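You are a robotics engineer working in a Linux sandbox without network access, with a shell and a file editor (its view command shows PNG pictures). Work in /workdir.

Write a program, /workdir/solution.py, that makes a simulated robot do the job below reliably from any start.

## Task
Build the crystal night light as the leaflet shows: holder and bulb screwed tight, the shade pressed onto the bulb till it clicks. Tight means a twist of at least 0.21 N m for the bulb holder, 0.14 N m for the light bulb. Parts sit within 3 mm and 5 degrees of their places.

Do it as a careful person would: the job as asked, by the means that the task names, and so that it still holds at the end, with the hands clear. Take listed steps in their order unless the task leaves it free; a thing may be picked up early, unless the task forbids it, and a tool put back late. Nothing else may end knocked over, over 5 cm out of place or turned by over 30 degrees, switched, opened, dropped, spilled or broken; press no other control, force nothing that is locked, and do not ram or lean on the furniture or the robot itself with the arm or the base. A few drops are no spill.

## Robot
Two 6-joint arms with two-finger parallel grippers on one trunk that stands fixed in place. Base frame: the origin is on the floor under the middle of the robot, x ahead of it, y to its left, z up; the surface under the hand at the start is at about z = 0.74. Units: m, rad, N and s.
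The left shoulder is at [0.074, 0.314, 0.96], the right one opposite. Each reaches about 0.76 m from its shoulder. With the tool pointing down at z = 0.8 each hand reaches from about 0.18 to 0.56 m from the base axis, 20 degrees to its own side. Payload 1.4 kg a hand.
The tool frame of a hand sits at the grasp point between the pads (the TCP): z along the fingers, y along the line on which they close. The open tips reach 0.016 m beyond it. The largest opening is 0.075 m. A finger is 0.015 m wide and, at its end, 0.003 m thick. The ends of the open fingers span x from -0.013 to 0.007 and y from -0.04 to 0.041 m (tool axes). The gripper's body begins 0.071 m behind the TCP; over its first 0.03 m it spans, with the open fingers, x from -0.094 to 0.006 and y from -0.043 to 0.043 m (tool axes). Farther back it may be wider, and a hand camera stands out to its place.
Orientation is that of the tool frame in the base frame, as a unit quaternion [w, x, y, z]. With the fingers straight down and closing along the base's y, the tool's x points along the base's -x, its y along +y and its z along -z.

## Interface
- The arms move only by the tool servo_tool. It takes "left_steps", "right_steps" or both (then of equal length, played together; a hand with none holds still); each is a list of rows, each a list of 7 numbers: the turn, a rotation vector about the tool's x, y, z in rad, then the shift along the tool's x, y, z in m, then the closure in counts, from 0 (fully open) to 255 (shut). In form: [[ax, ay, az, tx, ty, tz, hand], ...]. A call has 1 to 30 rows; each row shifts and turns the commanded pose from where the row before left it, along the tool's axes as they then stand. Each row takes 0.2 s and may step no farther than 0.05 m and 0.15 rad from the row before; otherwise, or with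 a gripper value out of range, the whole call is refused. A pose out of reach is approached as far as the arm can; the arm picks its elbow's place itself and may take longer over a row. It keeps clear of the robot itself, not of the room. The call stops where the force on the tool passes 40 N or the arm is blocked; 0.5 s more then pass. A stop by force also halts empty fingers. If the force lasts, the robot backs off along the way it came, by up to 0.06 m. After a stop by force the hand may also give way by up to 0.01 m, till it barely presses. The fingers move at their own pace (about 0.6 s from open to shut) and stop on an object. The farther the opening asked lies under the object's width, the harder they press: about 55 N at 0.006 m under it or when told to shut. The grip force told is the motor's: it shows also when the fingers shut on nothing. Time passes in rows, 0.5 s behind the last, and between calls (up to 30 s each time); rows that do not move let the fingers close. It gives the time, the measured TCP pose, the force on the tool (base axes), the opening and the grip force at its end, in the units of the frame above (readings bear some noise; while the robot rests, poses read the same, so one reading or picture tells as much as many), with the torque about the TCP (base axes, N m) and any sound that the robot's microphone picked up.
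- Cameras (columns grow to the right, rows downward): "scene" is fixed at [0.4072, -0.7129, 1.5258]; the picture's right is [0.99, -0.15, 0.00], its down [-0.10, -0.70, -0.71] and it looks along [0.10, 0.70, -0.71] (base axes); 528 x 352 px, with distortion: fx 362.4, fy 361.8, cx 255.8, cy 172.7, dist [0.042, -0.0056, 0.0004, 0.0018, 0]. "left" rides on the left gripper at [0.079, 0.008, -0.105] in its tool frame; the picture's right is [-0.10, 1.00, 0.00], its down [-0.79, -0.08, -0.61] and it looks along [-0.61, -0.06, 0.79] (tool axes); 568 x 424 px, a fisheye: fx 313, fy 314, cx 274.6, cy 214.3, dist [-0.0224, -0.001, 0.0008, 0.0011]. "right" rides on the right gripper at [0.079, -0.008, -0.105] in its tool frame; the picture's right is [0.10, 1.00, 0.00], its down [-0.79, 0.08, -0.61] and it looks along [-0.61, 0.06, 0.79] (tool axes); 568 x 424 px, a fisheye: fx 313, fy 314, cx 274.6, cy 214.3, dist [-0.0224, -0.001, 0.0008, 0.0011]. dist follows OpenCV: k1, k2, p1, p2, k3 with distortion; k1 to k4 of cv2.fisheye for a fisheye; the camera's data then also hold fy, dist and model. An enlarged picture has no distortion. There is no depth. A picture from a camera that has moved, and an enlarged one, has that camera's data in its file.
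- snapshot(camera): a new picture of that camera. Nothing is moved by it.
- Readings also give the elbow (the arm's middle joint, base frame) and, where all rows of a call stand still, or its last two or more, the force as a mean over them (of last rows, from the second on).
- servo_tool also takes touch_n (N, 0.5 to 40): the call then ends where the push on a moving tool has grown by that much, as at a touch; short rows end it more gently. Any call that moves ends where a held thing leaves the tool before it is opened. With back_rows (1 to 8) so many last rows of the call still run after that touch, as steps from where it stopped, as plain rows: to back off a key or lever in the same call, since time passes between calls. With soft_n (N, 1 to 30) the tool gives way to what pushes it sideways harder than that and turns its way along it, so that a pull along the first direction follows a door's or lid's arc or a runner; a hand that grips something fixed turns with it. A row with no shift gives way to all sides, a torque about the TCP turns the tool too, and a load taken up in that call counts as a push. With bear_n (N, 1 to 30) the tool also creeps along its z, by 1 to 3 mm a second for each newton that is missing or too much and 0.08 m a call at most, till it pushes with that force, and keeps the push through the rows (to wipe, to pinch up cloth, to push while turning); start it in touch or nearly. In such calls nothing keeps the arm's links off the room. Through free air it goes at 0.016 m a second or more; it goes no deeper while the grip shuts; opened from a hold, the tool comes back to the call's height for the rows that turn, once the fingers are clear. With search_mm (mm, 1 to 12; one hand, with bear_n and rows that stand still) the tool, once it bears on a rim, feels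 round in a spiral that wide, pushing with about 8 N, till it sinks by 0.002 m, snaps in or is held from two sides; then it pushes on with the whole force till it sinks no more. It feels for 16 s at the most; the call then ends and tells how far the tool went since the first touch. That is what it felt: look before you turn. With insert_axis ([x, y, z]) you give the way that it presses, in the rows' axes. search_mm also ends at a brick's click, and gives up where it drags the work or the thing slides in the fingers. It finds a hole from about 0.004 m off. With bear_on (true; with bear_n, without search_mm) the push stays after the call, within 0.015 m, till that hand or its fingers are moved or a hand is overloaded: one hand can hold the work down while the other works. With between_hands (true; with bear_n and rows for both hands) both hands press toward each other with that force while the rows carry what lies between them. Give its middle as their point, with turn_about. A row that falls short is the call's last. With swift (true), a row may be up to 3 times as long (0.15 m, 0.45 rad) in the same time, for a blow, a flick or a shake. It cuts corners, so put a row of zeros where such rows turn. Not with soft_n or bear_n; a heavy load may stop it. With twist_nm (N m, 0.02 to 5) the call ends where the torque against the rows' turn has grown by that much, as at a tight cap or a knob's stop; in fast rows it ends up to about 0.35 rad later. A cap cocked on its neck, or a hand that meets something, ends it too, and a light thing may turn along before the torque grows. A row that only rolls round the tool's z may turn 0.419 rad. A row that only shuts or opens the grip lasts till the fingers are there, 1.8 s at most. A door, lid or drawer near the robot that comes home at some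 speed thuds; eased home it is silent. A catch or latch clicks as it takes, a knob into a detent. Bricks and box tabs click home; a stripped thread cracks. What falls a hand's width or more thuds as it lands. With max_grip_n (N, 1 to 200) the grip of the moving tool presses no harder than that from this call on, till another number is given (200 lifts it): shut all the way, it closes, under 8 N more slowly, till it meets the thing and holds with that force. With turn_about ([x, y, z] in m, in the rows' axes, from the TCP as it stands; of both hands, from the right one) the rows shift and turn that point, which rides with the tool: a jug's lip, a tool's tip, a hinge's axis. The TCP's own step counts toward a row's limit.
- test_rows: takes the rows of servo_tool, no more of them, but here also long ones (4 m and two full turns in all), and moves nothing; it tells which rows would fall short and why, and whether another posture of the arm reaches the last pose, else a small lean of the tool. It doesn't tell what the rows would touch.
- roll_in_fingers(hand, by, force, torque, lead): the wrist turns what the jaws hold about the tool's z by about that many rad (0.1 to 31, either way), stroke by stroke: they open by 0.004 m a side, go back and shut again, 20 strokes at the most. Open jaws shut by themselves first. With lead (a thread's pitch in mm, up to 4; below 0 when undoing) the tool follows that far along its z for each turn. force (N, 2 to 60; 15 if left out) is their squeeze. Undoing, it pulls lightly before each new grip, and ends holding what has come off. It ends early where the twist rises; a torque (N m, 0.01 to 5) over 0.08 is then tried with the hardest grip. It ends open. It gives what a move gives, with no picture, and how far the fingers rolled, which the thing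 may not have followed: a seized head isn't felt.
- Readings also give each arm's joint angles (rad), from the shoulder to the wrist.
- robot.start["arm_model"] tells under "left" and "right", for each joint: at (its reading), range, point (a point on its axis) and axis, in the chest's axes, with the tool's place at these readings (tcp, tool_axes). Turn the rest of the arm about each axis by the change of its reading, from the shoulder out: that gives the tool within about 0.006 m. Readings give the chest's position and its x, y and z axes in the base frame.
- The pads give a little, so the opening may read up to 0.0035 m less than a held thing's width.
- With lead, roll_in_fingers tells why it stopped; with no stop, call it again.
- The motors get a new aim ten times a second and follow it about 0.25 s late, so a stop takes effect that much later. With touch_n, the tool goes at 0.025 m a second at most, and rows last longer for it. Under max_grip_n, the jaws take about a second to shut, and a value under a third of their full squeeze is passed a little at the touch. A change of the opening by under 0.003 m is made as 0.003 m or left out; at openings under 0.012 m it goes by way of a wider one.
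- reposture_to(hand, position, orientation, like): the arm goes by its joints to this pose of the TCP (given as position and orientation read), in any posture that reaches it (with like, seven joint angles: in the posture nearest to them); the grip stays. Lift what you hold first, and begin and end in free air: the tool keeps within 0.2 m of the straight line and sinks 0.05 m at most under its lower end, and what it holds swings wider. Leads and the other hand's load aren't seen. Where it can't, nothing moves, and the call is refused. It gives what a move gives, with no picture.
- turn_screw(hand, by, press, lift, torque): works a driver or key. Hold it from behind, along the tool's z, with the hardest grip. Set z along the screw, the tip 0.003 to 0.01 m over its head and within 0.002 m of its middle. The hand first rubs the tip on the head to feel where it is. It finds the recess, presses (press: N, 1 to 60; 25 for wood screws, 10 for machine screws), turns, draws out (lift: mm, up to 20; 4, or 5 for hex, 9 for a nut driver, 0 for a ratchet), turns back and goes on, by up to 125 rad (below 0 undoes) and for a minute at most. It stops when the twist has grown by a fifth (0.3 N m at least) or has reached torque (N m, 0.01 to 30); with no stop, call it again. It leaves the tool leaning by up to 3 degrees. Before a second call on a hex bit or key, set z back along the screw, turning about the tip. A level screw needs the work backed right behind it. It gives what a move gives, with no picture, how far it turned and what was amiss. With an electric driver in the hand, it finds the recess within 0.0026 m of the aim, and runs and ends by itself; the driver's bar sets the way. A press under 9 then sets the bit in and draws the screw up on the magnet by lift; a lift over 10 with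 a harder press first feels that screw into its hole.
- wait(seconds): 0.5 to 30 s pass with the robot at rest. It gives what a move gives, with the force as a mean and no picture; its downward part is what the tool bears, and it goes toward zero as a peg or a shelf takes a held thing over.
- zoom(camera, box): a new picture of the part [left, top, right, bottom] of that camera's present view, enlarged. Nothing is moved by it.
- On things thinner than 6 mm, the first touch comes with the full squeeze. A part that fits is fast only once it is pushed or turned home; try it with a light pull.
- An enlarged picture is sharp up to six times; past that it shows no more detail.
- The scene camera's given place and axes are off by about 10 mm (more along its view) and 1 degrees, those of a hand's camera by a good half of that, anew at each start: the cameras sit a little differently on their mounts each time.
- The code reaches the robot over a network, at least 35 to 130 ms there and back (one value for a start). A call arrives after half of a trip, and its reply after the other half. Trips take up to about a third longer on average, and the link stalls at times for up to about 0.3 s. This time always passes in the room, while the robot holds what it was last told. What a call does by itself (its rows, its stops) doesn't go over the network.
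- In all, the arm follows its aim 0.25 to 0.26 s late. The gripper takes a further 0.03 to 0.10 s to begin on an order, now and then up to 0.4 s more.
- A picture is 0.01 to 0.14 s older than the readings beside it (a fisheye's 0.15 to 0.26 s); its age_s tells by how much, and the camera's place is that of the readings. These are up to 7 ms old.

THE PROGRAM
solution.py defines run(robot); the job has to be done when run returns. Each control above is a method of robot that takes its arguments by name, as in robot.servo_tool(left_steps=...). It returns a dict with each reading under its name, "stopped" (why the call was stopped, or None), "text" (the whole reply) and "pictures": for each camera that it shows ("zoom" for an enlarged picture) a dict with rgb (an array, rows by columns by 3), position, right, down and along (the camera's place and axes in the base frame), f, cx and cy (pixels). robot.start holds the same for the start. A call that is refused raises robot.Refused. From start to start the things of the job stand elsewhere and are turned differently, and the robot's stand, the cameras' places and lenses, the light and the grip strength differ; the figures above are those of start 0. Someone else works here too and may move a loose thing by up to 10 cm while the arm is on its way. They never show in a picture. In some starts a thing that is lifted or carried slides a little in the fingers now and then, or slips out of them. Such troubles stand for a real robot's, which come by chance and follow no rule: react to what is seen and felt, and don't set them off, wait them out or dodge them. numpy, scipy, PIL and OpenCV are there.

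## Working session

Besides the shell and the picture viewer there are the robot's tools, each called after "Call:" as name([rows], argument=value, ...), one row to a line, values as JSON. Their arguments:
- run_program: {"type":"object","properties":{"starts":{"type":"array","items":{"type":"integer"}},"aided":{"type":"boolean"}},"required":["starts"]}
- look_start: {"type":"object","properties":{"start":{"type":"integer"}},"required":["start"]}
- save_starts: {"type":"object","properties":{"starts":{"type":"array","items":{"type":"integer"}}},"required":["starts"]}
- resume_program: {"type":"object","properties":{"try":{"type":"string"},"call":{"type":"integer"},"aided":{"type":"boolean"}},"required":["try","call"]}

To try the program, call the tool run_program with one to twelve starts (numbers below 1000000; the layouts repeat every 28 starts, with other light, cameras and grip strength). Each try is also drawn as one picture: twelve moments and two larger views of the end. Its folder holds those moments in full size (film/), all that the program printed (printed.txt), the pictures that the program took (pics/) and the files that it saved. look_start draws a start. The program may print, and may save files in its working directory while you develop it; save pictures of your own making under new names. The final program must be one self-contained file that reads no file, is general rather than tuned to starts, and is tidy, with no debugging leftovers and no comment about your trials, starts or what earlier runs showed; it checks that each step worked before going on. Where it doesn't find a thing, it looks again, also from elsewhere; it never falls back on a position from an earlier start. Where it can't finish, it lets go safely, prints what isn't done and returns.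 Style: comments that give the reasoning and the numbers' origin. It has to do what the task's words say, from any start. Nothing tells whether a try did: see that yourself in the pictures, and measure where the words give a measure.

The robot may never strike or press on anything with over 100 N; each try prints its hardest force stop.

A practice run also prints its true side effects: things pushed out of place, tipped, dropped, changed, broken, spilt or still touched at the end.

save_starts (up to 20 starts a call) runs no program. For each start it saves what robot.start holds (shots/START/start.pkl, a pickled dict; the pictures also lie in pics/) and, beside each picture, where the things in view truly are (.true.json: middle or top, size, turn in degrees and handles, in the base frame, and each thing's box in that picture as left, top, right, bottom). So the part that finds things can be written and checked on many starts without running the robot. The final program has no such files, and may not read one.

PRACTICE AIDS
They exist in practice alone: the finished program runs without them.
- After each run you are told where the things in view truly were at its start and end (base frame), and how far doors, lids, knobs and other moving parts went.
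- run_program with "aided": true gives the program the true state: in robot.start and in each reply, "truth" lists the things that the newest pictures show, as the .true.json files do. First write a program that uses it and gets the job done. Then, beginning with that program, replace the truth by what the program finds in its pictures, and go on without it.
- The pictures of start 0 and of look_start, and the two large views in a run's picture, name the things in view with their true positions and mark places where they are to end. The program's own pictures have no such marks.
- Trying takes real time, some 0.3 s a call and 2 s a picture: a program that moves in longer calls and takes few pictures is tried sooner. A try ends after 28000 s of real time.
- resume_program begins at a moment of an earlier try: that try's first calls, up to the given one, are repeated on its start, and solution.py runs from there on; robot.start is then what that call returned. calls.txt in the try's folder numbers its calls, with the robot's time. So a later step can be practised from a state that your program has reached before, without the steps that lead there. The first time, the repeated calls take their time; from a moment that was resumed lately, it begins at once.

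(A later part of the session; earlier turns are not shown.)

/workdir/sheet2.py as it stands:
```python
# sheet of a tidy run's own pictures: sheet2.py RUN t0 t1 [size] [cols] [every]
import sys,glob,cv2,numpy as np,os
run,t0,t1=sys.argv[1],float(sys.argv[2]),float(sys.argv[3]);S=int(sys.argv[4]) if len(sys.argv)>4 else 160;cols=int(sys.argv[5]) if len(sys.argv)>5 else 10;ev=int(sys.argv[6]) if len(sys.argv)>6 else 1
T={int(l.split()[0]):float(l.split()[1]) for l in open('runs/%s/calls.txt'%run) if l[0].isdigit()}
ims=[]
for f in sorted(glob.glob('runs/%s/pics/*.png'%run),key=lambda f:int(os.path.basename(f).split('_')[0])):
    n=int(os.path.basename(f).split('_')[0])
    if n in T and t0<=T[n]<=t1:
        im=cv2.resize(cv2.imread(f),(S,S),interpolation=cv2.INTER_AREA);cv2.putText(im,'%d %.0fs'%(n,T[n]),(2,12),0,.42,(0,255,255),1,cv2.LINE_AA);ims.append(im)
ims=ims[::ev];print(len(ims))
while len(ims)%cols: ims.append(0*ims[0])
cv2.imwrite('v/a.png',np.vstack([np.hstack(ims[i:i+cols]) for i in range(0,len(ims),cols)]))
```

View /workdir/v/a.png

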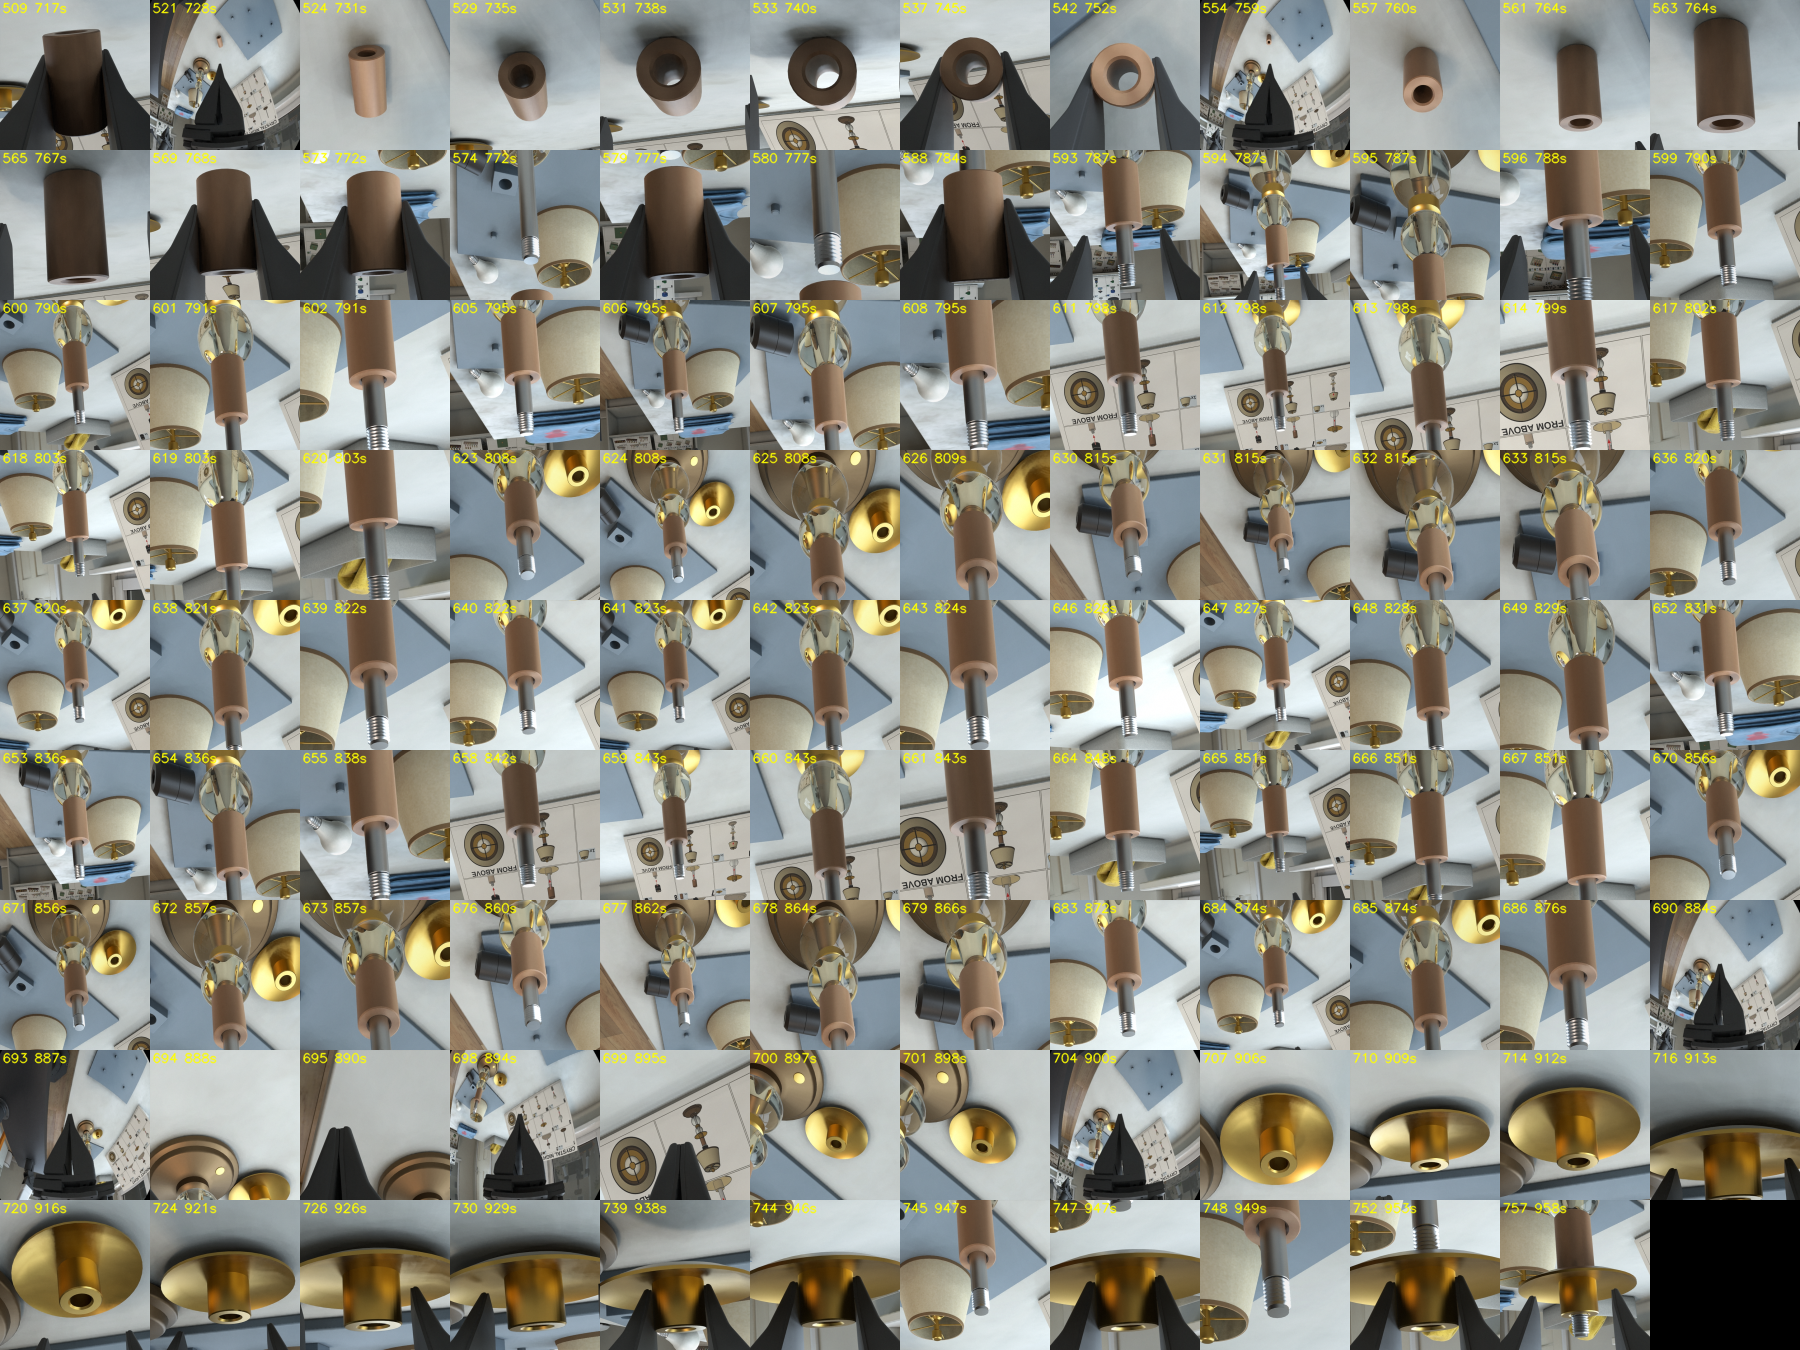

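View /workdir/v/b.png

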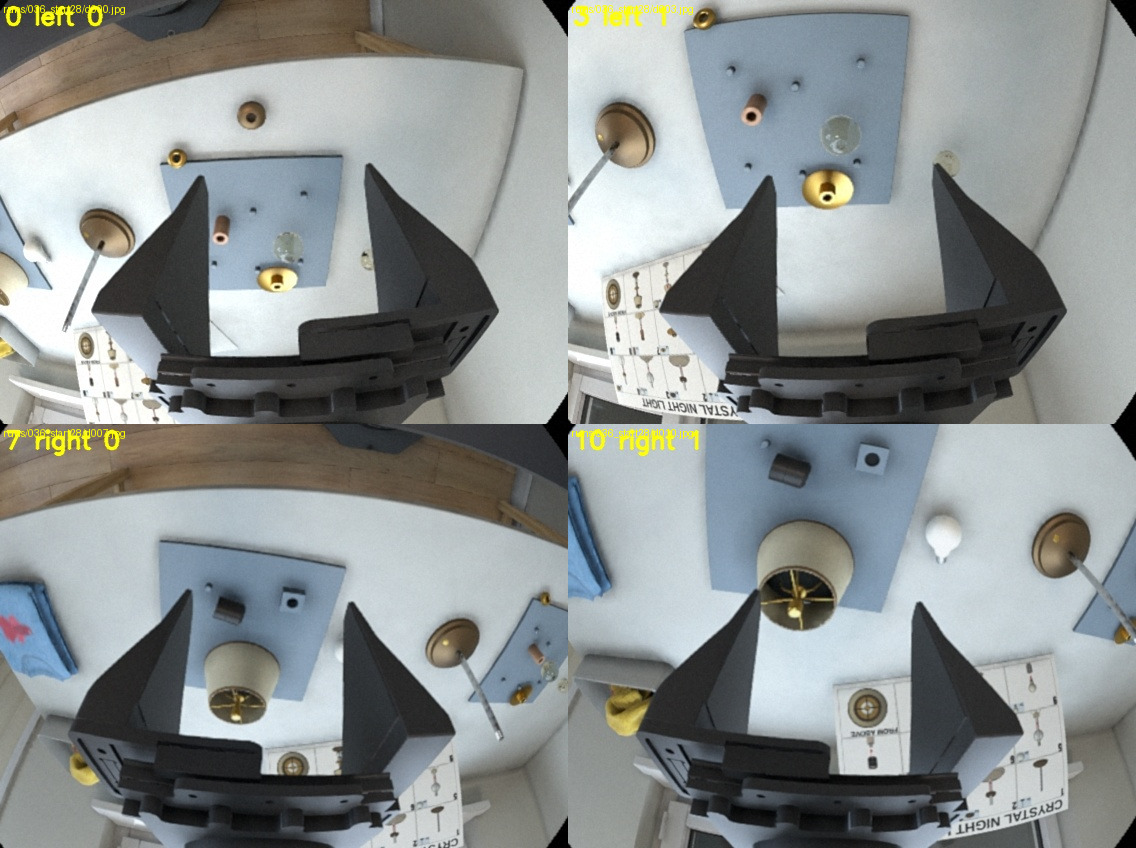

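```bash
cd /workdir && ls && wc -l src/* final.py && cmp final.py solution.py && echo same
```

```text
__pycache__
an1.py
an2.py
an3.py
an4.py
an5.py
an6.py
b.png
dev.py
ed.py
fin.py
final.py
kin.py
kin0.py
mk.sh
mont.py
old
p1.py
p2.py
p3.py
p4.py
p5.py
p6.py
p7.py
pics
reach.py
runs
sheet2.py
shots
solution.py
src
start0
t1.py
t10.py
t11.py
t12.py
t13.py
t14.py
t15.py
t16.py
t17.py
t18.py
t19.py
t2.py
t20.py
t21.py
t22.py
t23.py
t24.py
t25.py
t26.py
t27.py
t28.py
t29.py
t3.py
t30.py
t31.py
t32.py
t33.py
t4.py
t40.py
t41.py
t42.py
t43.py
t44.py
t45.py
t46.py
t47.py
t48.py
t49.py
t5.py
t50.py
t51.py
t52.py
t53.py
t54.py
t55.py
t56.py
t57.py
t58.py
t59.py
t6.py
t60.py
t61.py
t62.py
t63.py
t64.py
t65.py
t66.py
t67.py
t68.py
t69.py
t7.py
t70.py
t71.py
t72.py
t73.py
t74.py
t75.py
t76.py
t8.py
t80.py
t81.py
t82.py
t83.py
t84.py
t85.py
t86.py
t87.py
t88.py
t89.py
t9.py
t90.py
t91.py
t92.py
t93.py
t94.py
t95.py
t96.py
t97.py
t98.py
t99.py
tl.py
v
w1.py
w2.py
    81 src/a_geo.py
   139 src/b_shapes.py
   233 src/c_view.py
   187 src/d_kin.py
     1 src/e0.py
     9 src/e1.py
    15 src/e10.py
     5 src/e11.py
    21 src/e12.py
    16 src/e13.py
    15 src/e14.py
    29 src/e15.py
     3 src/e16.py
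    39 src/e17.py
    40 src/e18.py
    20 src/e19.py
    14 src/e2.py
    10 src/e20.py
    24 src/e21.py
    20 src/e22.py
    21 src/e23.py
    29 src/e24.py
    25 src/e25.py
     8 src/e26.py
    28 src/e3.py
    22 src/e4.py
    31 src/e5.py
    17 src/e6.py
    25 src/e7.py
     9 src/e8.py
    16 src/e9.py
   127 src/e_room.py
   411 src/f_arm.py
   158 src/g_eyes.py
   408 src/ga_map.py
   265 src/h_hands.py
    11 src/head.txt
   256 src/i_build.py
    14 src/ik.txt
   222 src/j_screw.py
   208 src/k_shade.py
    60 src/l_job.py
    30 src/x0.py
    84 src/x1.py
    82 src/x2.py
  2704 final.py
  6192 total
same
```

```bash
cd /workdir && cat src/l_job.py
```

```text
# ----------------------------------------------------------------------------------------------
# The whole job
# ----------------------------------------------------------------------------------------------
class Job(Shader):
    def recover(self, trouble):
        """After a step has gone wrong: a lost thing's place is given up, and the hands back off, empty ones opened."""
        if isinstance(trouble, Lost) and trouble.shape in self.room.things:
            self.room.things[trouble.shape].score = 0
        self.release_lamp()
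        for arm in (self.left, self.right):
            if arm.clearance(arm.q) < 0.015 or arm.held_up():
                arm.relax()
                if not arm.held:
                    arm.grip(min(WIDEST, arm.opening + 0.02))
                arm.back_off(0.04 * UP if arm.held else 0.01 * UP - 0.025 * arm.pose()[1][:, 2], 0.012)

    def attempt(self, step, *arguments):
        """Runs a step till it has worked; gives None, or what went wrong in the end."""
        trouble = None
        for n in range(7):
            try:
                if trouble:
                    last, trouble = trouble, None
                    self.recover(last)
                    if n == 4 or n % 2 == 0 and not isinstance(last, Lost):  # it may be the hold that is at fault
                        self.empty_hands()
                step(*arguments)
                return None
            except Exception as error:  # a refused call or a fit that breaks down is a failed attempt, too
                self.say("TROUBLE", error, *([] if isinstance(error, Trouble) else ["UNEXPECTED", traceback.format_exc()[-1500:]]))
                trouble = error
        return trouble

    def empty_hands(self):
        for arm in (self.left, self.right):
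            if arm.held:
                self.set_aside(arm)

    def clear_hands(self):
        self.recover(None)
        self.empty_hands()
        for arm in (self.left, self.right):
            arm.park()

    def build(self):
        steps = [("find the parts", self.map_table)]
        steps += [("put the %s on the rod" % shape.name, self.stack, shape) for shape in STACK]
        steps += [("screw the %s tight" % shape.name, self.screw_in, shape) for shape in THREADS]
        steps += [("press the shade on", self.fit_shade)]
        for n, (_, *step) in enumerate(steps):
            self.checkpoint(n)
            trouble = self.attempt(*step)
            if trouble:
                print("Stopped, because %s. Not done: %s." % (trouble, "; ".join(name for name, *_ in steps[n:])))
                break
        trouble = self.attempt(self.clear_hands)
        if trouble:
            print("The hands are not clear, because %s." % trouble)
```

```bash
cd /workdir && cat src/i_build.py
```

```text
# ----------------------------------------------------------------------------------------------
# Placing the foot and stacking the parts on its rod
# ----------------------------------------------------------------------------------------------
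def pivot_needed(hold, depth):
    """How far the hand has to lean over so that a rod that deep through the part misses the gripper."""
    for by in np.arange(0, 60, 1) * DEG:
        rod = hold.centre + np.linspace(0, depth, 30)[:, None] * pivoted(hold, by).axis
        if np.min(np.linalg.norm(rod[:, None] - BODY[:, :3], axis=2) - BODY[:, 3]) > 0.015:
            return by
    return by


class Builder(Hands):
    def __init__(self, robot):
        super().__init__(robot)
        self.missed = []  # headings from which the next part has not gone on

    def leeway(self, spots):
        """The room that the foot would have at those places: to the boards and the table's edge, and to the parts."""
        edges = [b.outside(spots) for b in self.room.boards] + [spots[..., 0] - self.room.front]
        parts = [np.linalg.norm(flat(spots - t.centre), axis=-1) - (s.radius if s is SHADE else s.reach)
                 for s, t in self.room.things.items() if s not in self.lamp]
        return np.min(edges, 0) - FOOT.radius, np.min(parts + [1 + 0 * edges[0]], 0) - FOOT.radius

    def site_cost(self, spots):
        """How badly a place suits the lamp, about 1 for each centimetre.

        From the arms' kinematics: the shade can be pressed with 25 N up to 0.42 m from a first joint,
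        the right hand turns far enough up to 0.5 m, and the left gets over the rod up to 0.55 m.
        """
        left, right = self.left.span(spots), self.right.span(spots)
        edges, parts = self.leeway(spots)
        return (100 * (over_by(np.minimum(left, right), 0.42) + over_by(right, 0.5) + over_by(left, 0.55)
                       + over_by(0.34, np.minimum(left, right)) + over_by(0.3, spots[..., 0]) + over_by(0.015, edges))
                + 40 * (over_by(right, 0.42) + over_by(left, 0.5) + over_by(0.04, parts)) + 300 * over_by(0.0, edges))

    def plan_drag(self, site):
        """An arm, a hold on the rod and a heading with which the foot can be drawn to that site."""
        foot, plans = self.room.things[FOOT], []
        top = HEIGHTS[self.lamp[-1]] + self.lamp[-1].top if self.lamp[1:] else 0
        stops = np.linspace(foot.centre, site, 6)
        # Held higher than 0.1 m, the foot would tip before it slides.
        for arm, height, lean, aside in product((self.right, self.left), (0.07, 0.085, 0.1), (64, 70), range(-60, 61, 15)):
            hold, yaw = hold_at(foot, lean * DEG, height, SEATS[0]), arm.heading(stops[3]) + aside * DEG
            p, rot = upright(hold, stops, yaw)
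            ahead = unit(flat(rot[:, 2]))
            q = arm.cal.joints(np.r_[[p[0] - 0.05 * ahead + 0.02 * UP], p, [p[-1] - 0.04 * ahead]], rot)
            if height > top + 0.02 and joint_room(q).min() > 0.12:
                gap = arm.clearance(q, 0.05, self.lamp).min()
                if gap > 0.01:
                    cost = 30 * height + 150 * over_by(0.025, gap) + 3 * over_by(0.4, joint_room(q).min()) + abs(aside) / 100
                    plans.append((cost, arm, hold, yaw))
        return min(plans, key=lambda plan: plan[0])[1:] if plans else None

    def plan_site(self):
        """A better site that the foot can be drawn to in a straight line, and how; None if there is none."""
        here = self.room.things[FOOT].centre
        x, y = np.meshgrid(np.arange(0.26, 0.52, 0.01), np.arange(-0.24, 0.24, 0.01))
        sites = np.c_[x.ravel(), y.ravel(), [here[2]] * x.size]
        edges, parts = self.leeway(np.linspace(here, sites, 16))
        clear = (edges.min(0) >= min(0.006, edges[0, 0] - 0.001)) & (parts.min(0) >= min(0.012, parts[0, 0] - 0.001))
        cost = np.where(clear, self.site_cost(sites) + 4 * np.linalg.norm(sites - here, axis=1), np.inf)
        for n in np.argsort(cost)[:40:3]:
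            if cost[n] < self.site_cost(here) - 1.5:
                plan = self.plan_drag(sites[n])
                if plan:
                    return (sites[n],) + plan
        return None

    def view_lamp(self, arm):
        """Finds the foot anew from near."""
        foot = self.room.things[FOOT]
        if next(self.close_looks(arm, foot, FROM_ABOVE[3:]), None):
            self.measure(arm, foot, 0.02, 0.45)

    def place_foot(self):
        """Draws the foot by its rod to where both arms can work on the lamp, unless it stands there."""
        for _ in range(3):
            for shape in LOOKS:  # the hand sweeps low over the table, so nothing may lie there unknown
                if not self.knows(shape):
                    self.locate(shape)
            plan = self.plan_site()
            if not plan:
                return
            site, arm, hold, yaw = plan
            foot, height = hold.thing, (SEATS[0] - hold.centre) @ hold.axis
            self.say("=== drag", arm.side, foot.centre * 1000, site * 1000, height, lean_of(hold.axis) / DEG, self.site_cost(foot.centre), self.site_cost(site))
            arm.other.park()
            self.view_lamp(arm)
            p, rot = upright(hold, foot.centre, yaw)
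            back = -unit(flat(rot[:, 2]))
            arm.closure = closure_for(0.05)
            arm.travel(arm.reach(p + 0.05 * back + 0.02 * UP, rot), rest=2)
            view = self.close_up(arm, SHAFT, foot.centre + (height + 0.01) * UP, 0.015)
            fit = self.match(view, SHAFT, foot.centre + (height + 0.01) * UP, [UP], 0.012, 0.02)
            self.show(view, [fit], "shaft", (fit.centre - foot.centre) * 1000)
            if fit.score < 0.6:
                raise Lost(FOOT)
            arm.line(*upright(hold, foot.centre, yaw), 0.015)
            arm.grip(0, 40)
            self.say("  rod gripped", arm.opening)
            if abs(arm.opening - 0.009) > 0.0035:
                raise Lost(FOOT)
            # The soft arm trails by a centimetre or two under the foot's friction, so it aims that far ahead.
            ahead = np.zeros(3)
            for stop in list(np.linspace(foot.centre, site, 2 + int(norm(site - foot.centre) / 0.04))[1:]) + [site]:
                arm.line(*upright(hold, stop + ahead, yaw), 0.01)
                p, rot = arm.pose()
                self.shift_lamp(p + rot @ SEATS[0])
                ahead += np.clip(0.8 * flat(stop - foot.centre), -0.015, 0.015)
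                self.say("  dragged", (p + rot @ SEATS[0] - stop - height * UP) * 1000, ahead * 1000)
                self.truth(FOOT)
            arm.relax()
            arm.grip(0.05)
            arm.back_off(0.04 * back + 0.01 * UP)
            self.view_lamp(arm)
            self.truth(FOOT)

    def way_down(self, hold):
        """The cost of taking a part down the rod in that hold, the best heading for it, and how far
        over its seat it must be let go so that the hand stays clear of what lies around."""
        arm, shape, foot = self.left, hold.thing.shape, self.room.things[FOOT].centre
        if abs(lean_of(hold.axis) - np.mean(GRIPS[shape].leans)) > np.ptp(GRIPS[shape].leans) / 2 + 0.1:
            return np.inf, 0, 0
        late = pivoted(hold, pivot_needed(hold, ROD_TOP - HEIGHTS[shape]))
        gaps, best = np.array([0.002, 0.012, 0.022, 0.035, 0.06]), (np.inf, 0, 0)
        # Beyond a lean of 52 degrees the camera is about level with the rod's tip, and judges its distance poorly.
        slant = abs(lean_of(hold.axis) - 42 * DEG) + 12 * over_by(lean_of(hold.axis), 52 * DEG)
        for yaw in arm.heading(foot) + np.arange(-70, 71, 10) * DEG:
            top = arm.cal.joints(*upright(hold, foot + (ROD_TOP + 0.025 - shape.bottom) * UP, yaw))
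            p, rot = upright(late, foot + HEIGHTS[shape] * UP, yaw)
            p = p + gaps[:, None] * UP
            q = arm.cal.joints(np.array([p, p - (shape.radius + 0.022) * unit(flat(rot[:, 2])) + 0.012 * UP]), rot)
            room = min(joint_room(top), joint_room(q).min())
            if room > 0.06:
                clear = arm.clearance(q, GRIPS[shape].opening, self.lamp + [shape], load=False).min(0)
                cost = np.where(clear > 0.005, 40 * gaps + 50 * over_by(0.02, clear), np.inf)
                cost += 4 * over_by(0.35, room) + 0.5 * abs(yaw - arm.heading(foot)) + slant
                cost += sum(abs(yaw - failed) < 25 * DEG for failed in self.missed)  # from elsewhere the rod may show better
                best = min(best, (cost.min(), yaw, gaps[cost.argmin()]))
        return best

    def thread(self):
        """Slips the part in the left hand over the rod and guides it down to its seat."""
        arm, hold = self.left, self.left.held
        shape = hold.thing.shape
        cost, yaw, gap = self.way_down(hold)
        self.say("way", cost, (yaw - arm.heading(self.room.things[FOOT].centre)) / DEG, gap)
        if not np.isfinite(cost):
            raise Trouble("the %s sits badly in the fingers" % shape.name)
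        tip = np.r_[self.room.things[FOOT].centre[:2], self.rod_tip[2]]
        self.missed.append(yaw)

        def over(height):
            """The pose that holds the part's lower end at that height over the rod's tip."""
            return upright(hold, tip + (height - shape.bottom) * UP, yaw)

        arm.travel(arm.reach(*over(0.025)), rest=2)
        for height, doubt, level in ((0.012, 0.014, 0.0015), (0.009, 0.003, 0.0008)):
            self.check_hold(arm, min(doubt, 0.005))
            tip = self.find_rod(arm, tip, doubt)
            if doubt > 0.01:
                arm.line(*over(0.014), 0.012)
            arm.poise(*over(0), hold.end(), height, level)
            self.say("  step", height, (arm.pose()[0] + arm.pose()[1] @ hold.end() - tip) * 1000)
        miss = arm.sink(*over(-0.011), hold.end())
        self.say("  down", miss * 1000)
        self.truth(shape, FOOT)
        # A part that has missed the tip slides off it, holds the hand back or gives way in the fingers.
        if norm(miss[:2]) > 0.005 or over_by(miss[2], 0) + self.check_hold(arm, 0.003) > 0.006:
            arm.back_off(0.035 * UP, 0.012)
            raise Trouble("the %s has not gone onto the rod" % shape.name)
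        self.rod_tip, self.missed = tip, []
        seat = HEIGHTS[shape] + gap - ROD_TOP + shape.bottom
        try:
            by = pivot_needed(hold, ROD_TOP - HEIGHTS[shape])
            if by:
                # With a light grip the hand can lean over, while the rod keeps the part upright.
                height = max(seat, shape.bottom - 0.05)
                arm.line(*over(height), 0.008)
                arm.grip(0, 6)
                hold.axis = pivoted(hold, by).axis
                arm.line(*over(height), 0.02, hold.centre, swing_step=0.05)
                self.say("  pivot", by / DEG, (arm.pose()[0] - over(height)[0]) * 1000, arm.opening)
            if arm.pose()[0][2] - over(seat)[0][2] > 0.025:
                arm.line(*over(seat + 0.018), 0.012, rest=0)
            arm.line(*over(seat), 0.004)  # it may meet its seat early, and should not strike it
            self.say("  seat", (arm.pose()[0] - over(seat)[0]) * 1000, arm.opening)
        finally:
            arm.held = None
            hold.thing.centre, hold.thing.axis, hold.thing.score = tip + (HEIGHTS[shape] - ROD_TOP) * UP, UP, 0
            arm.grip(GRIPS[shape].opening)
            arm.back_off(0.012 * UP - (shape.radius + 0.022) * unit(flat(arm.pose()[1][:, 2])))
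        self.truth(shape, FOOT)
        if not self.seen_on_lamp(arm, shape):
            raise Lost(shape)

    def sight(self, arm, shape, place, doubt):
        """The fit of an upright part within doubt (m) of a place, or None if it doesn't show there."""
        if not arm.sees(place):
            return None
        view = self.close_up(arm, shape, place, doubt)
        fit = self.match(view, shape, place, [UP], doubt, 0.03)
        self.show(view, [fit], "on lamp", (fit.centre - place) * 1000, doubt)
        return fit if fit.score > 0.55 and fit.shown > 0.35 else None

    def sight_on_lamp(self, arm, shape, place):
        """The fit of a part at its place on the lamp, or None."""
        fit = self.sight(arm, shape, place, 0.018)
        # From one posture to another the calibration is mostly right within a centimetre in height and
        # a little more sideways.  The farther off a fit is, the better it has to be.
        if fit and abs(fit.centre[2] - place[2]) < 0.011:
            aside = norm(flat(fit.centre - place))
            if aside < 0.02 and fit.score > 0.55 + 20 * over_by(aside, 0.012):
                return fit
        return self.sight_over_last(arm, shape, place)

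    def sight_over_last(self, arm, shape, place):
        """The same, measured from a part under it, which an error of the calibration misplaces just as far."""
        for under in self.lamp[:-4:-1]:  # a wide part hides the one right under it
            below = np.r_[place[:2], TABLE + HEIGHTS[under]]
            base = self.sight(arm, under, below, 0.025)
            if base:
                fit = self.sight(arm, shape, place + base.centre - below, 0.005)
                return fit if fit and norm(fit.centre - base.centre - (place - below)) < 0.006 else None
        return None

    def seen_on_lamp(self, arm, shape, raised=0.0):
        """Tells whether a part that was last at the lamp sits on it, about raised (m) over its final
        height.  If so, it counts as part of the lamp from now on."""
        foot, thing = self.room.things[FOOT].centre, self.room.things.get(shape)
        if not thing or norm(flat(thing.centre - foot)) > 0.03:
            return False
        place = np.r_[foot[:2], TABLE + HEIGHTS[shape] + raised]
        looks = self.close_looks(arm, Thing(shape, place, UP), FROM_THE_SIDE + FROM_ABOVE[3:7])
        for _ in chain([None], looks):
            fit = self.sight_on_lamp(arm, shape, place)
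            if fit:
                self.room.things[shape] = Thing(shape, fit.centre, UP)
                self.lamp.append(shape)
                self.shift_lamp(fit.centre)
                return True
        return False

    def stack(self, shape):
        """Puts the next part on the rod."""
        if not self.knows(FOOT):
            self.locate(FOOT)
        if self.knows(shape) or not self.seen_on_lamp(self.left, shape):
            if not self.left.held:
                self.place_foot()
            self.fetch(self.left, shape, lambda hold: self.way_down(hold)[0])
            self.right.park()
            self.thread()
```

```bash
cd /workdir && ls runs | tail -15 && ls runs/059_start429 | head && cat runs/059_start429/printed.txt && awk 'NR>1' runs/059_start429/calls.txt | sed -n 60,175p | cut -c1-150; python3 sheet2.py 059_start429 170 277
```

```text
058_start415
058_start416
058_start419
059_start420
059_start421
059_start422
059_start423
059_start424
059_start425
059_start426
059_start427
059_start428
059_start429
059_start430
059_start431
calls.txt
film
film.png
pics
printed.txt
solution.py
Stopped, because there is no way to take the large crystal ball. Not done: put the large crystal ball on the rod; put the brass bead on the rod; put the small crystal ball on the rod; put the drip dish on the rod; put the candle sleeve on the rod; screw the bulb holder tight; screw the light bulb tight; press the shade on.
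61 57.0 s snapshot
62 57.6 s zoom
63 58.1 s test_rows
64 60.6 s servo_tool
65 60.7 s snapshot
66 61.6 s test_rows
67 64.4 s servo_tool
68 64.4 s snapshot
69 65.3 s test_rows
70 68.0 s servo_tool
71 68.0 s snapshot
72 68.8 s zoom
73 79.9 s test_rows
74 82.9 s servo_tool
75 82.9 s zoom
76 83.1 s test_rows
77 84.1 s servo_tool
78 85.6 s servo_tool
79 87.0 s servo_tool
80 87.0 s zoom
81 88.9 s servo_tool
82 91.7 s servo_tool
83 93.2 s servo_tool
84 94.6 s servo_tool
85 97.7 s servo_tool
86 98.6 s servo_tool
87 100.0 s servo_tool
88 100.0 s test_rows
89 101.0 s servo_tool
90 103.0 s servo_tool
91 103.1 s zoom
92 103.3 s test_rows
93 105.6 s servo_tool
94 107.6 s servo_tool
95 107.6 s snapshot
96 108.3 s test_rows
97 110.4 s servo_tool
98 110.5 s zoom
99 113.0 s test_rows
100 115.4 s servo_tool
101 115.4 s test_rows
102 115.5 s zoom
103 117.2 s servo_tool
104 117.2 s zoom
105 118.6 s servo_tool
106 118.6 s zoom
107 119.9 s servo_tool
108 121.0 s servo_tool
109 123.6 s servo_tool
110 125.1 s servo_tool
111 125.2 s zoom
112 125.4 s test_rows
113 127.0 s servo_tool
114 129.5 s servo_tool
115 129.6 s zoom
116 129.8 s zoom
117 131.2 s servo_tool
118 132.6 s servo_tool
119 133.7 s servo_tool
120 133.8 s zoom
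121 133.9 s zoom
122 135.3 s servo_tool
123 136.5 s servo_tool
124 138.2 s servo_tool
125 138.3 s zoom
126 140.7 s servo_tool
127 142.0 s servo_tool
128 144.1 s servo_tool
129 146.7 s servo_tool
130 148.4 s servo_tool
131 149.4 s servo_tool
132 150.9 s servo_tool
133 151.0 s zoom
134 151.2 s zoom
135 151.3 s zoom
136 151.6 s test_rows
137 153.9 s servo_tool
138 156.1 s servo_tool
139 159.6 s servo_tool
140 159.7 s snapshot
141 160.2 s test_rows
142 162.1 s servo_tool
143 162.2 s zoom
144 163.3 s test_rows
145 165.7 s servo_tool
146 165.7 s test_rows
147 165.8 s zoom
148 167.1 s servo_tool
149 167.1 s zoom
150 168.6 s servo_tool
151 168.7 s zoom
152 170.1 s servo_tool
153 171.3 s servo_tool
154 174.4 s servo_tool
155 175.8 s servo_tool
156 175.8 s zoom
157 176.6 s test_rows
158 179.3 s servo_tool
159 179.4 s test_rows
160 181.3 s servo_tool
161 181.4 s snapshot
162 181.8 s zoom
163 182.0 s zoom
164 182.2 s test_rows
165 183.3 s servo_tool
166 183.4 s snapshot
167 183.8 s test_rows
168 186.8 s servo_tool
169 186.8 s zoom
170 187.1 s test_rows
171 189.4 s servo_tool
172 189.5 s zoom
173 189.7 s test_rows
174 192.0 s servo_tool
175 192.1 s zoom
176 194.8 s test_rows
28
```

```bash
cd /workdir && cat src/h_hands.py
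```

```text
# ----------------------------------------------------------------------------------------------
# Taking things and putting them down
# ----------------------------------------------------------------------------------------------
ANY_LEAN = np.array([-130, 131]) * DEG
# Where on the pads (x, z) the part may sit, from the safest place to the corner of the fingers.
SEATS = np.array([(-2, 0, 4), (-1, 0, 8), (0, 0, 10), (0.8, 0, 11.5), (1.4, 0, 12.5), (2, 0, 13.4)]) * 1e-3


class Grasp:
    def __init__(self, p, rot, hold, cost=0.0, seat=0, cramped=False):
        self.p, self.rot, self.hold, self.cost, self.cramped = p, rot, hold, cost, cramped
        self.kind = (round(lean_of(hold.axis) / DEG), seat)  # grasps of one kind hold the part alike


class Hands(Finder):
    def __init__(self, robot):
        super().__init__(robot)
        self.tried = {}

    def grasps(self, arm, thing, leans):
        """The ways to take a thing at such leans that are in reach and clear of the rest, cheapest first."""
        shape, grip = thing.shape, GRIPS[thing.shape]
        ends = [thing.axis, -thing.axis] if grip.either_end else [thing.axis]
        yaws = np.array([turn(UP * a) for a in np.arange(0, 360, 10) * DEG])
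        local = (yaws[:, None] @ np.array([attitude(0, a) for a in np.arange(*leans, 5 * DEG)])).reshape(-1, 3, 3)
        rot = np.concatenate([np.c_[np.array(across(a)).T, a] @ local for a in ends])
        axis = np.repeat(ends, len(local), 0)
        keep = (rot[:, 2, 2] < 0.05) & (np.abs(rot[:, 2, 1]) < 0.3) & (joint_room(arm.cal.joints(thing.centre, rot)) > -0.1)
        i, k = np.repeat(np.flatnonzero(keep), len(SEATS)), np.tile(np.arange(len(SEATS)), keep.sum())
        rot, axis = rot[i], axis[i]
        p = thing.centre + axis * grip.place - np.einsum("nij,nj->ni", rot, SEATS[k])
        q = arm.cal.joints(p, rot)
        room = np.minimum(joint_room(q), joint_room(arm.cal.joints(p + 0.045 * UP, rot)))
        rot, axis, p, q, room, k = (a[room > 0.08] for a in (rot, axis, p, q, room, k))
        if not len(q):
            return []
        centres, radii = arm.spheres(q, grip.opening, load=False)
        tips = np.r_[TIPS, np.zeros(len(radii) - len(TIPS), bool)]
        floor = self.room.floor_distance_at(thing, centres) - radii
        others = self.room.distance(centres, [shape]) - radii
        for overhang in self.room.walls[:1] + [self.room.things[DISH]] * (DISH in self.lamp):  # to be passed on the way down
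            others = np.min([others] + [overhang.distance(centres + h * UP) - radii for h in (0.02, 0.04, 0.055)], 0)
        itself = (thing.distance(centres) - radii).min(1)
        low, near, far = floor[:, tips].min(1), others[:, tips].min(1), np.minimum(floor, others)[:, ~tips].min(1)
        # Where there is no better way, the hand may brush what lies around.
        lack = np.max([2 * over_by(0.0008, low), over_by(0.001, near), over_by(0.004, far), 2 * over_by(0.001, itself)], 0)
        cost = (0.25 * k + 300 * over_by(0.0025, low) + 400 * over_by(0.006, near) + 100 * over_by(0.02, far) + 2000 * lack
                + 4 * over_by(0.4, room) + 4 * np.abs(rot[:, 2, 1]) + 0.3 * np.abs(q[:, 5]))
        hidden = self.room.hidden(thing, arm.cal.camera(q)[0])
        cost += 600 * hidden
        for failed in self.tried.get(shape, []):  # a grasp that has not worked is not tried again soon
            cost += 1.5 * (np.linalg.norm(rot - failed, axis=(1, 2)) < 0.5)
        return [Grasp(p[n], rot[n], Hold(thing, rot[n].T @ (thing.centre - p[n]), rot[n].T @ axis[n]),
                      cost[n], k[n], lack[n] > 0.001 or hidden[n] > 0.003) for n in np.argsort(cost) if lack[n] < 0.005]

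    def best_opening(self, arm, grasp):
        """The opening that leaves the fingers most room to stray, in toward the thing or out toward others."""
        thing, q, options = grasp.hold.thing, arm.reach(grasp.p, grasp.rot), []
        grip = GRIPS[thing.shape]
        for opening in np.minimum(grip.opening + np.arange(0, 0.019, 0.006), WIDEST):
            centres, radii = arm.spheres(q, opening, load=False)
            under = np.min(np.minimum(self.room.floor_distance_at(thing, centres), thing.distance(centres)) - radii)
            beside = np.min(self.room.distance(centres, [thing.shape]) - radii)
            if not options or under > min(0.002, options[0][2] - 0.0003):
                options.append((min((opening - grip.width) / 2, beside), opening, under))
        return max(options, key=lambda option: option[0])[1]

    def take(self, arm, grasp):
        """Goes over the thing, looks at it on the way down, grips it and lifts it.

        It stops short and gives False if the robot won't go down there, or if the thing, seen from near,
        is turned otherwise than planned.
        """
        thing, rot, seat = grasp.hold.thing, grasp.rot, grasp.hold.centre
        grip, planned = GRIPS[thing.shape], thing.axis
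        sign = np.sign(planned @ rot @ grasp.hold.axis)
        self.tried.setdefault(thing.shape, []).append(rot)
        opening = self.best_opening(arm, grasp)
        self.say("opening", opening - grip.width)
        arm.closure = closure_for(opening)
        arm.travel(arm.reach(grasp.p + 0.045 * UP, rot), rest=2)
        if not arm.allows([arm.reach(grasp.p, rot)]):
            return False
        # A move may end a centimetre aside, so the fingertips stop over the thing's top first.
        hand = hand_spheres(opening)
        over = np.clip(thing.hull()[:, 2].max() - grasp.p[2] - np.min(hand[:, :3] @ rot[2] - hand[:, 3]), 0.016, 0.035)
        for height, doubt, least in ((over, 0.012, 0.5), (0.004, 0.004, 0.4)):
            if arm.held_up():
                raise Trouble("something is in the way to the %s" % thing.shape.name)
            self.measure(arm, thing, doubt, least, may_hide=height < over)
            if angle(thing.axis, planned) > 10 * DEG:
                self.tried[thing.shape].pop()
                return False
            if height < over:
                arm.settle(thing.centre - rot @ seat + over * UP, rot, seat, (opening - grip.width) / 5, 0.008, 0.06, 3)
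            arm.line(thing.centre - rot @ seat + height * UP, rot, 0.012)
        self.measure(arm, thing, 0.003, 0.4, may_hide=True)
        arm.settle(thing.centre - rot @ seat, rot, seat, 0.0012, 0.0009, 0.035)
        self.say("at grasp", (arm.pose()[0] + arm.pose()[1] @ seat - thing.centre) * 1000)
        arm.grip(0, grip.force)
        self.say("gripped", arm.opening, arm.reply[arm.side + "_grasp_force"])
        if abs(arm.opening - grip.width + 0.001) > 0.0035:
            raise Trouble("the %s is not squarely between the fingers" % thing.shape.name)
        p, rot = arm.pose()
        arm.held = Hold(thing, rot.T @ (thing.centre - p) * [1, 0, 1], unit(rot.T @ thing.axis * sign * [1, 0, 1]))
        arm.back_off(0.04 * UP)
        self.check_hold(arm)
        self.tried[thing.shape].pop()
        return True

    def let_go(self, arm):
        arm.grip(min(GRIPS[arm.unload().shape].opening + 0.008, WIDEST))

    def free_spots(self, arm, thing):
        """Level places with room round them, those that suit the arm and lie near the thing first."""
        x, y = np.meshgrid(np.arange(max(0.26, self.room.front + 0.07), 0.56, 0.02), np.arange(-0.46, 0.46, 0.02))
        spots = np.c_[x.ravel(), y.ravel(), [TABLE + 0.012] * x.size]
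        edges = np.min([np.abs(b.outside(spots)) for b in self.room.boards], 0)
        space = self.room.distance(spots, [thing.shape]) - thing.shape.reach
        cost = (10 * np.abs(arm.span(spots) - 0.37) + 60 * over_by(0.05, space) + 10 * over_by(0.12, np.abs(spots[:, 1]))
                + 2 * np.linalg.norm(flat(thing.centre - spots), axis=1))
        found = []
        for n in np.argsort(cost):
            if edges[n] > thing.shape.reach + 0.005 and space[n] > 0.02 and all(norm(spots[n] - s) > 0.06 for s in found):
                found.append(spots[n])
        return [np.r_[s[:2], self.room.level(s)] for s in found[:5]]

    def rests(self, user, thing, tilt):
        """Ways for a thing to rest at free spots: standing if it can, or else lying at that tilt with
        its top as near to the robot's side as the wrist may allow."""
        shape = thing.shape
        ways = [(0.0, 0)] * (shape is not BULB) + [(tilt, a) for a in (180, 130, -130, 95, -95, 60, -60, 0) if tilt > 0.3]
        spots = self.free_spots(user, thing)
        for tilt, azimuth in ways:
            for spot in spots:
                axis = leaning(tilt, user.heading(spot) + azimuth * DEG)
                yield Thing(shape, spot + shape.depth(axis) * UP, axis)

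    def lying_tilt(self, thing):
        """A ball rests at any tilt; a thing that is upside down can only be laid on its side at first."""
        return GRIPS[thing.shape].lying or min(angle(thing.axis, UP), np.pi / 2)

    def best_grasp(self, arm, thing, fitness):
        """The cheapest grasp, counting what the fitness function makes of its hold; None if there is none."""
        grasps = self.grasps(arm, thing, GRIPS[thing.shape].leans)
        holds = {grasp.kind[0]: grasp.hold for grasp in reversed(grasps)}
        # The hold will come out a few degrees off the plan, and should still do then.
        extra = {lean: fitness(hold) + 2 * sum(np.isinf(fitness(pivoted(hold, by * DEG))) for by in (-4, 4))
                 for lean, hold in holds.items()}
        for grasp in grasps:  # a ball's bore is known well enough only once the ball stands on its flat
            grasp.cost += extra[grasp.kind[0]] + 5 * (thing.shape in BALLS and thing.axis[2] < 0.99)
        return min((g for g in grasps if np.isfinite(g.cost)), key=lambda g: g.cost, default=None)

    def plan_shift(self, user, thing, fitness):
        """An arm, its grasp and its way to put the thing down, so that the user arm can then take it
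        for the lamp, with the cost of the worst of the three grasps; failing that, any shift."""
        best = (np.inf, None, None, None)
        for arm in (user, user.other):
            picks = {g.kind: g for g in reversed(self.grasps(arm, thing, ANY_LEAN))}
            for there in self.rests(user, thing, self.lying_tilt(thing)) if picks else ():
                pairs = [(picks[g.kind], g) for g in self.grasps(arm, there, ANY_LEAN) if g.kind in picks]
                if pairs:
                    pick, drop = min(pairs, key=lambda pair: pair[0].cost + pair[1].cost)
                    then = self.best_grasp(user, there, fitness)
                    cost = max(pick.cost, drop.cost, then.cost if then else 20) + 0.5 * (arm is not user)
                    best = min(best, (cost, arm, pick, drop), key=lambda plan: plan[0])
                    if cost < max(2.5, pick.cost + 0.6):
                        return best
        return best

    def put_down(self, arm, there, rot):
        """Sets the thing in the hand down at that place, with the tool turned about like rot."""
        hold, shape = arm.held, there.shape
        axis, hand = there.axis * np.sign(there.axis @ rot @ hold.axis), hand_spheres(GRIPS[shape].opening)
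        level = self.room.level(there.centre)

        def over(height):
            """The pose in which the thing, or else the hand, is that far over the surface."""
            now = swing(rot @ hold.axis, axis) @ rot if angle(rot @ hold.axis, axis) < 0.2 else rot
            depth = max(shape.depth(now @ hold.axis), np.max(hand[:, 3] - (hand[:, :3] - hold.centre) @ now[2]) + 0.001)
            return np.r_[there.centre[:2], level + depth + height] - now @ hold.centre, now

        arm.travel(arm.reach(*over(0.03)), rest=2)
        try:
            self.check_hold(arm)
        except Trouble:
            pass  # the fingers still feel it, and it has to go down all the same
        arm.line(*over(0.006), 0.012)
        arm.settle(*over(0.0), hold.centre, 0.004, 0.001, 0.03, 4)
        self.let_go(arm)
        arm.back_off(0.045 * UP)

    def set_aside(self, arm):
        """Puts down whatever the hand holds at a free spot, as nearly at rest as the hold allows."""
        hold, shape, options = arm.held, arm.held.thing.shape, []
        self.say("SET ASIDE", shape.name)
        arm.other.park()
        for spot, aside, lean in product(self.free_spots(arm, hold.thing), range(-120, 121, 30), range(-40, 71, 5)):
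            rot = attitude(arm.heading(spot) + aside * DEG, lean * DEG)
            axis = rot @ hold.axis
            there = Thing(shape, spot + shape.depth(axis) * UP, axis)
            q = arm.cal.joints(there.centre - rot @ hold.centre + np.outer([0, 0.045], UP), rot)
            if joint_room(q).min() > 0.12:
                tilt = np.arccos(abs(axis[2])) if GRIPS[shape].either_end else angle(axis, UP)
                # It should stand, or else lie, and the hand should not have to let it fall for want of room.
                fall = over_by(0.001, arm.clearance(q, GRIPS[shape].opening, load=False).min())
                cost = 4 * min(tilt + (shape is BULB), abs(tilt - (GRIPS[shape].lying or np.pi / 2)) + 0.3) + 300 * fall
                options.append((cost + 4 * over_by(0.35, joint_room(q).min()) + 0.1 * abs(aside * DEG), there, rot))
        if not options:
            raise Trouble("there is no place to put the %s down" % shape.name)
        self.put_down(arm, *min(options, key=lambda option: option[0])[1:])

    def examine(self, user, shape):
        """Finds out just how a loose part lies, with the camera that gets nearest to it."""
        if not self.knows(shape):
            self.locate(shape)
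        centre = self.room.things[shape].centre
        arm = user.other if user.span(centre) > max(0.68, user.other.span(centre)) else user
        self.look_round(arm, centre)
        (self.inspect_ball if shape in BALLS else self.inspect)(arm, self.room.things[shape])

    def plan_fetch(self, user, thing, fitness, keen):
        """The next move toward getting a part into that hand: an arm, its grasp and, unless that is the
        hold wanted, how to put down again what it takes.  If keen, a poor grasp is bettered by a shift."""
        pick = self.best_grasp(user, thing, fitness)
        plan = (pick.cost if pick else np.inf, user, pick, None)
        if not pick or keen and pick.cost > 3.5:
            shift = self.plan_shift(user, thing, fitness)
            plan = shift if shift[0] + 1 < plan[0] else plan
        if not plan[2] and thing.shape in BALLS:  # a ball can be brought nearer without regard to its bore
            thing.axis = UP
            plan = self.plan_shift(user, thing, fitness)
        loose = [self.room.things[s] for s in self.neighbours(thing.centre) if s not in (thing.shape, FOOT)]
        for other in sorted(loose, key=lambda t: t.distance(thing.centre)):
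            if (not plan[2] or keen and plan[2].cramped) and other.distance(thing.centre) < thing.shape.reach + 0.03:
                self.examine(user, other.shape)  # it may be in the way
                shift = self.plan_shift(user, self.room.things[other.shape], lambda hold: 0.0)
                plan = shift if shift[0] + 2 < plan[0] else plan
        if not plan[2]:
            raise Trouble("there is no way to take the %s" % thing.shape.name)
        self.say("=== grasp", plan[2].hold.thing.shape.name, plan[1].side, "shift" if plan[3] else "", plan[0], plan[2].kind, angle(plan[2].rot[:, 2], -UP) / DEG)
        return plan[1:]

    def fetch(self, user, shape, fitness):
        """Gets a part into that hand, in a hold for which the fitness function gives a finite cost."""
        for arm in (user, user.other):
            if arm.held and not (arm is user and arm.held.thing.shape is shape and np.isfinite(fitness(arm.held))):
                self.set_aside(arm)
        shifts, examined = 0, False
        for _ in range(8):
            if user.held:
                return
            if not examined:
                self.examine(user, shape)
            arm, pick, drop = self.plan_fetch(user, self.room.things[shape], fitness, shifts < 2)
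            self.truth(shape)
            arm.other.park()
            examined = True
            if self.take(arm, pick) and drop:
                self.put_down(arm, drop.hold.thing, drop.rot)
                shifts, examined = shifts + 1, False
        if not user.held:
            raise Trouble("the %s could not be taken" % shape.name)
```

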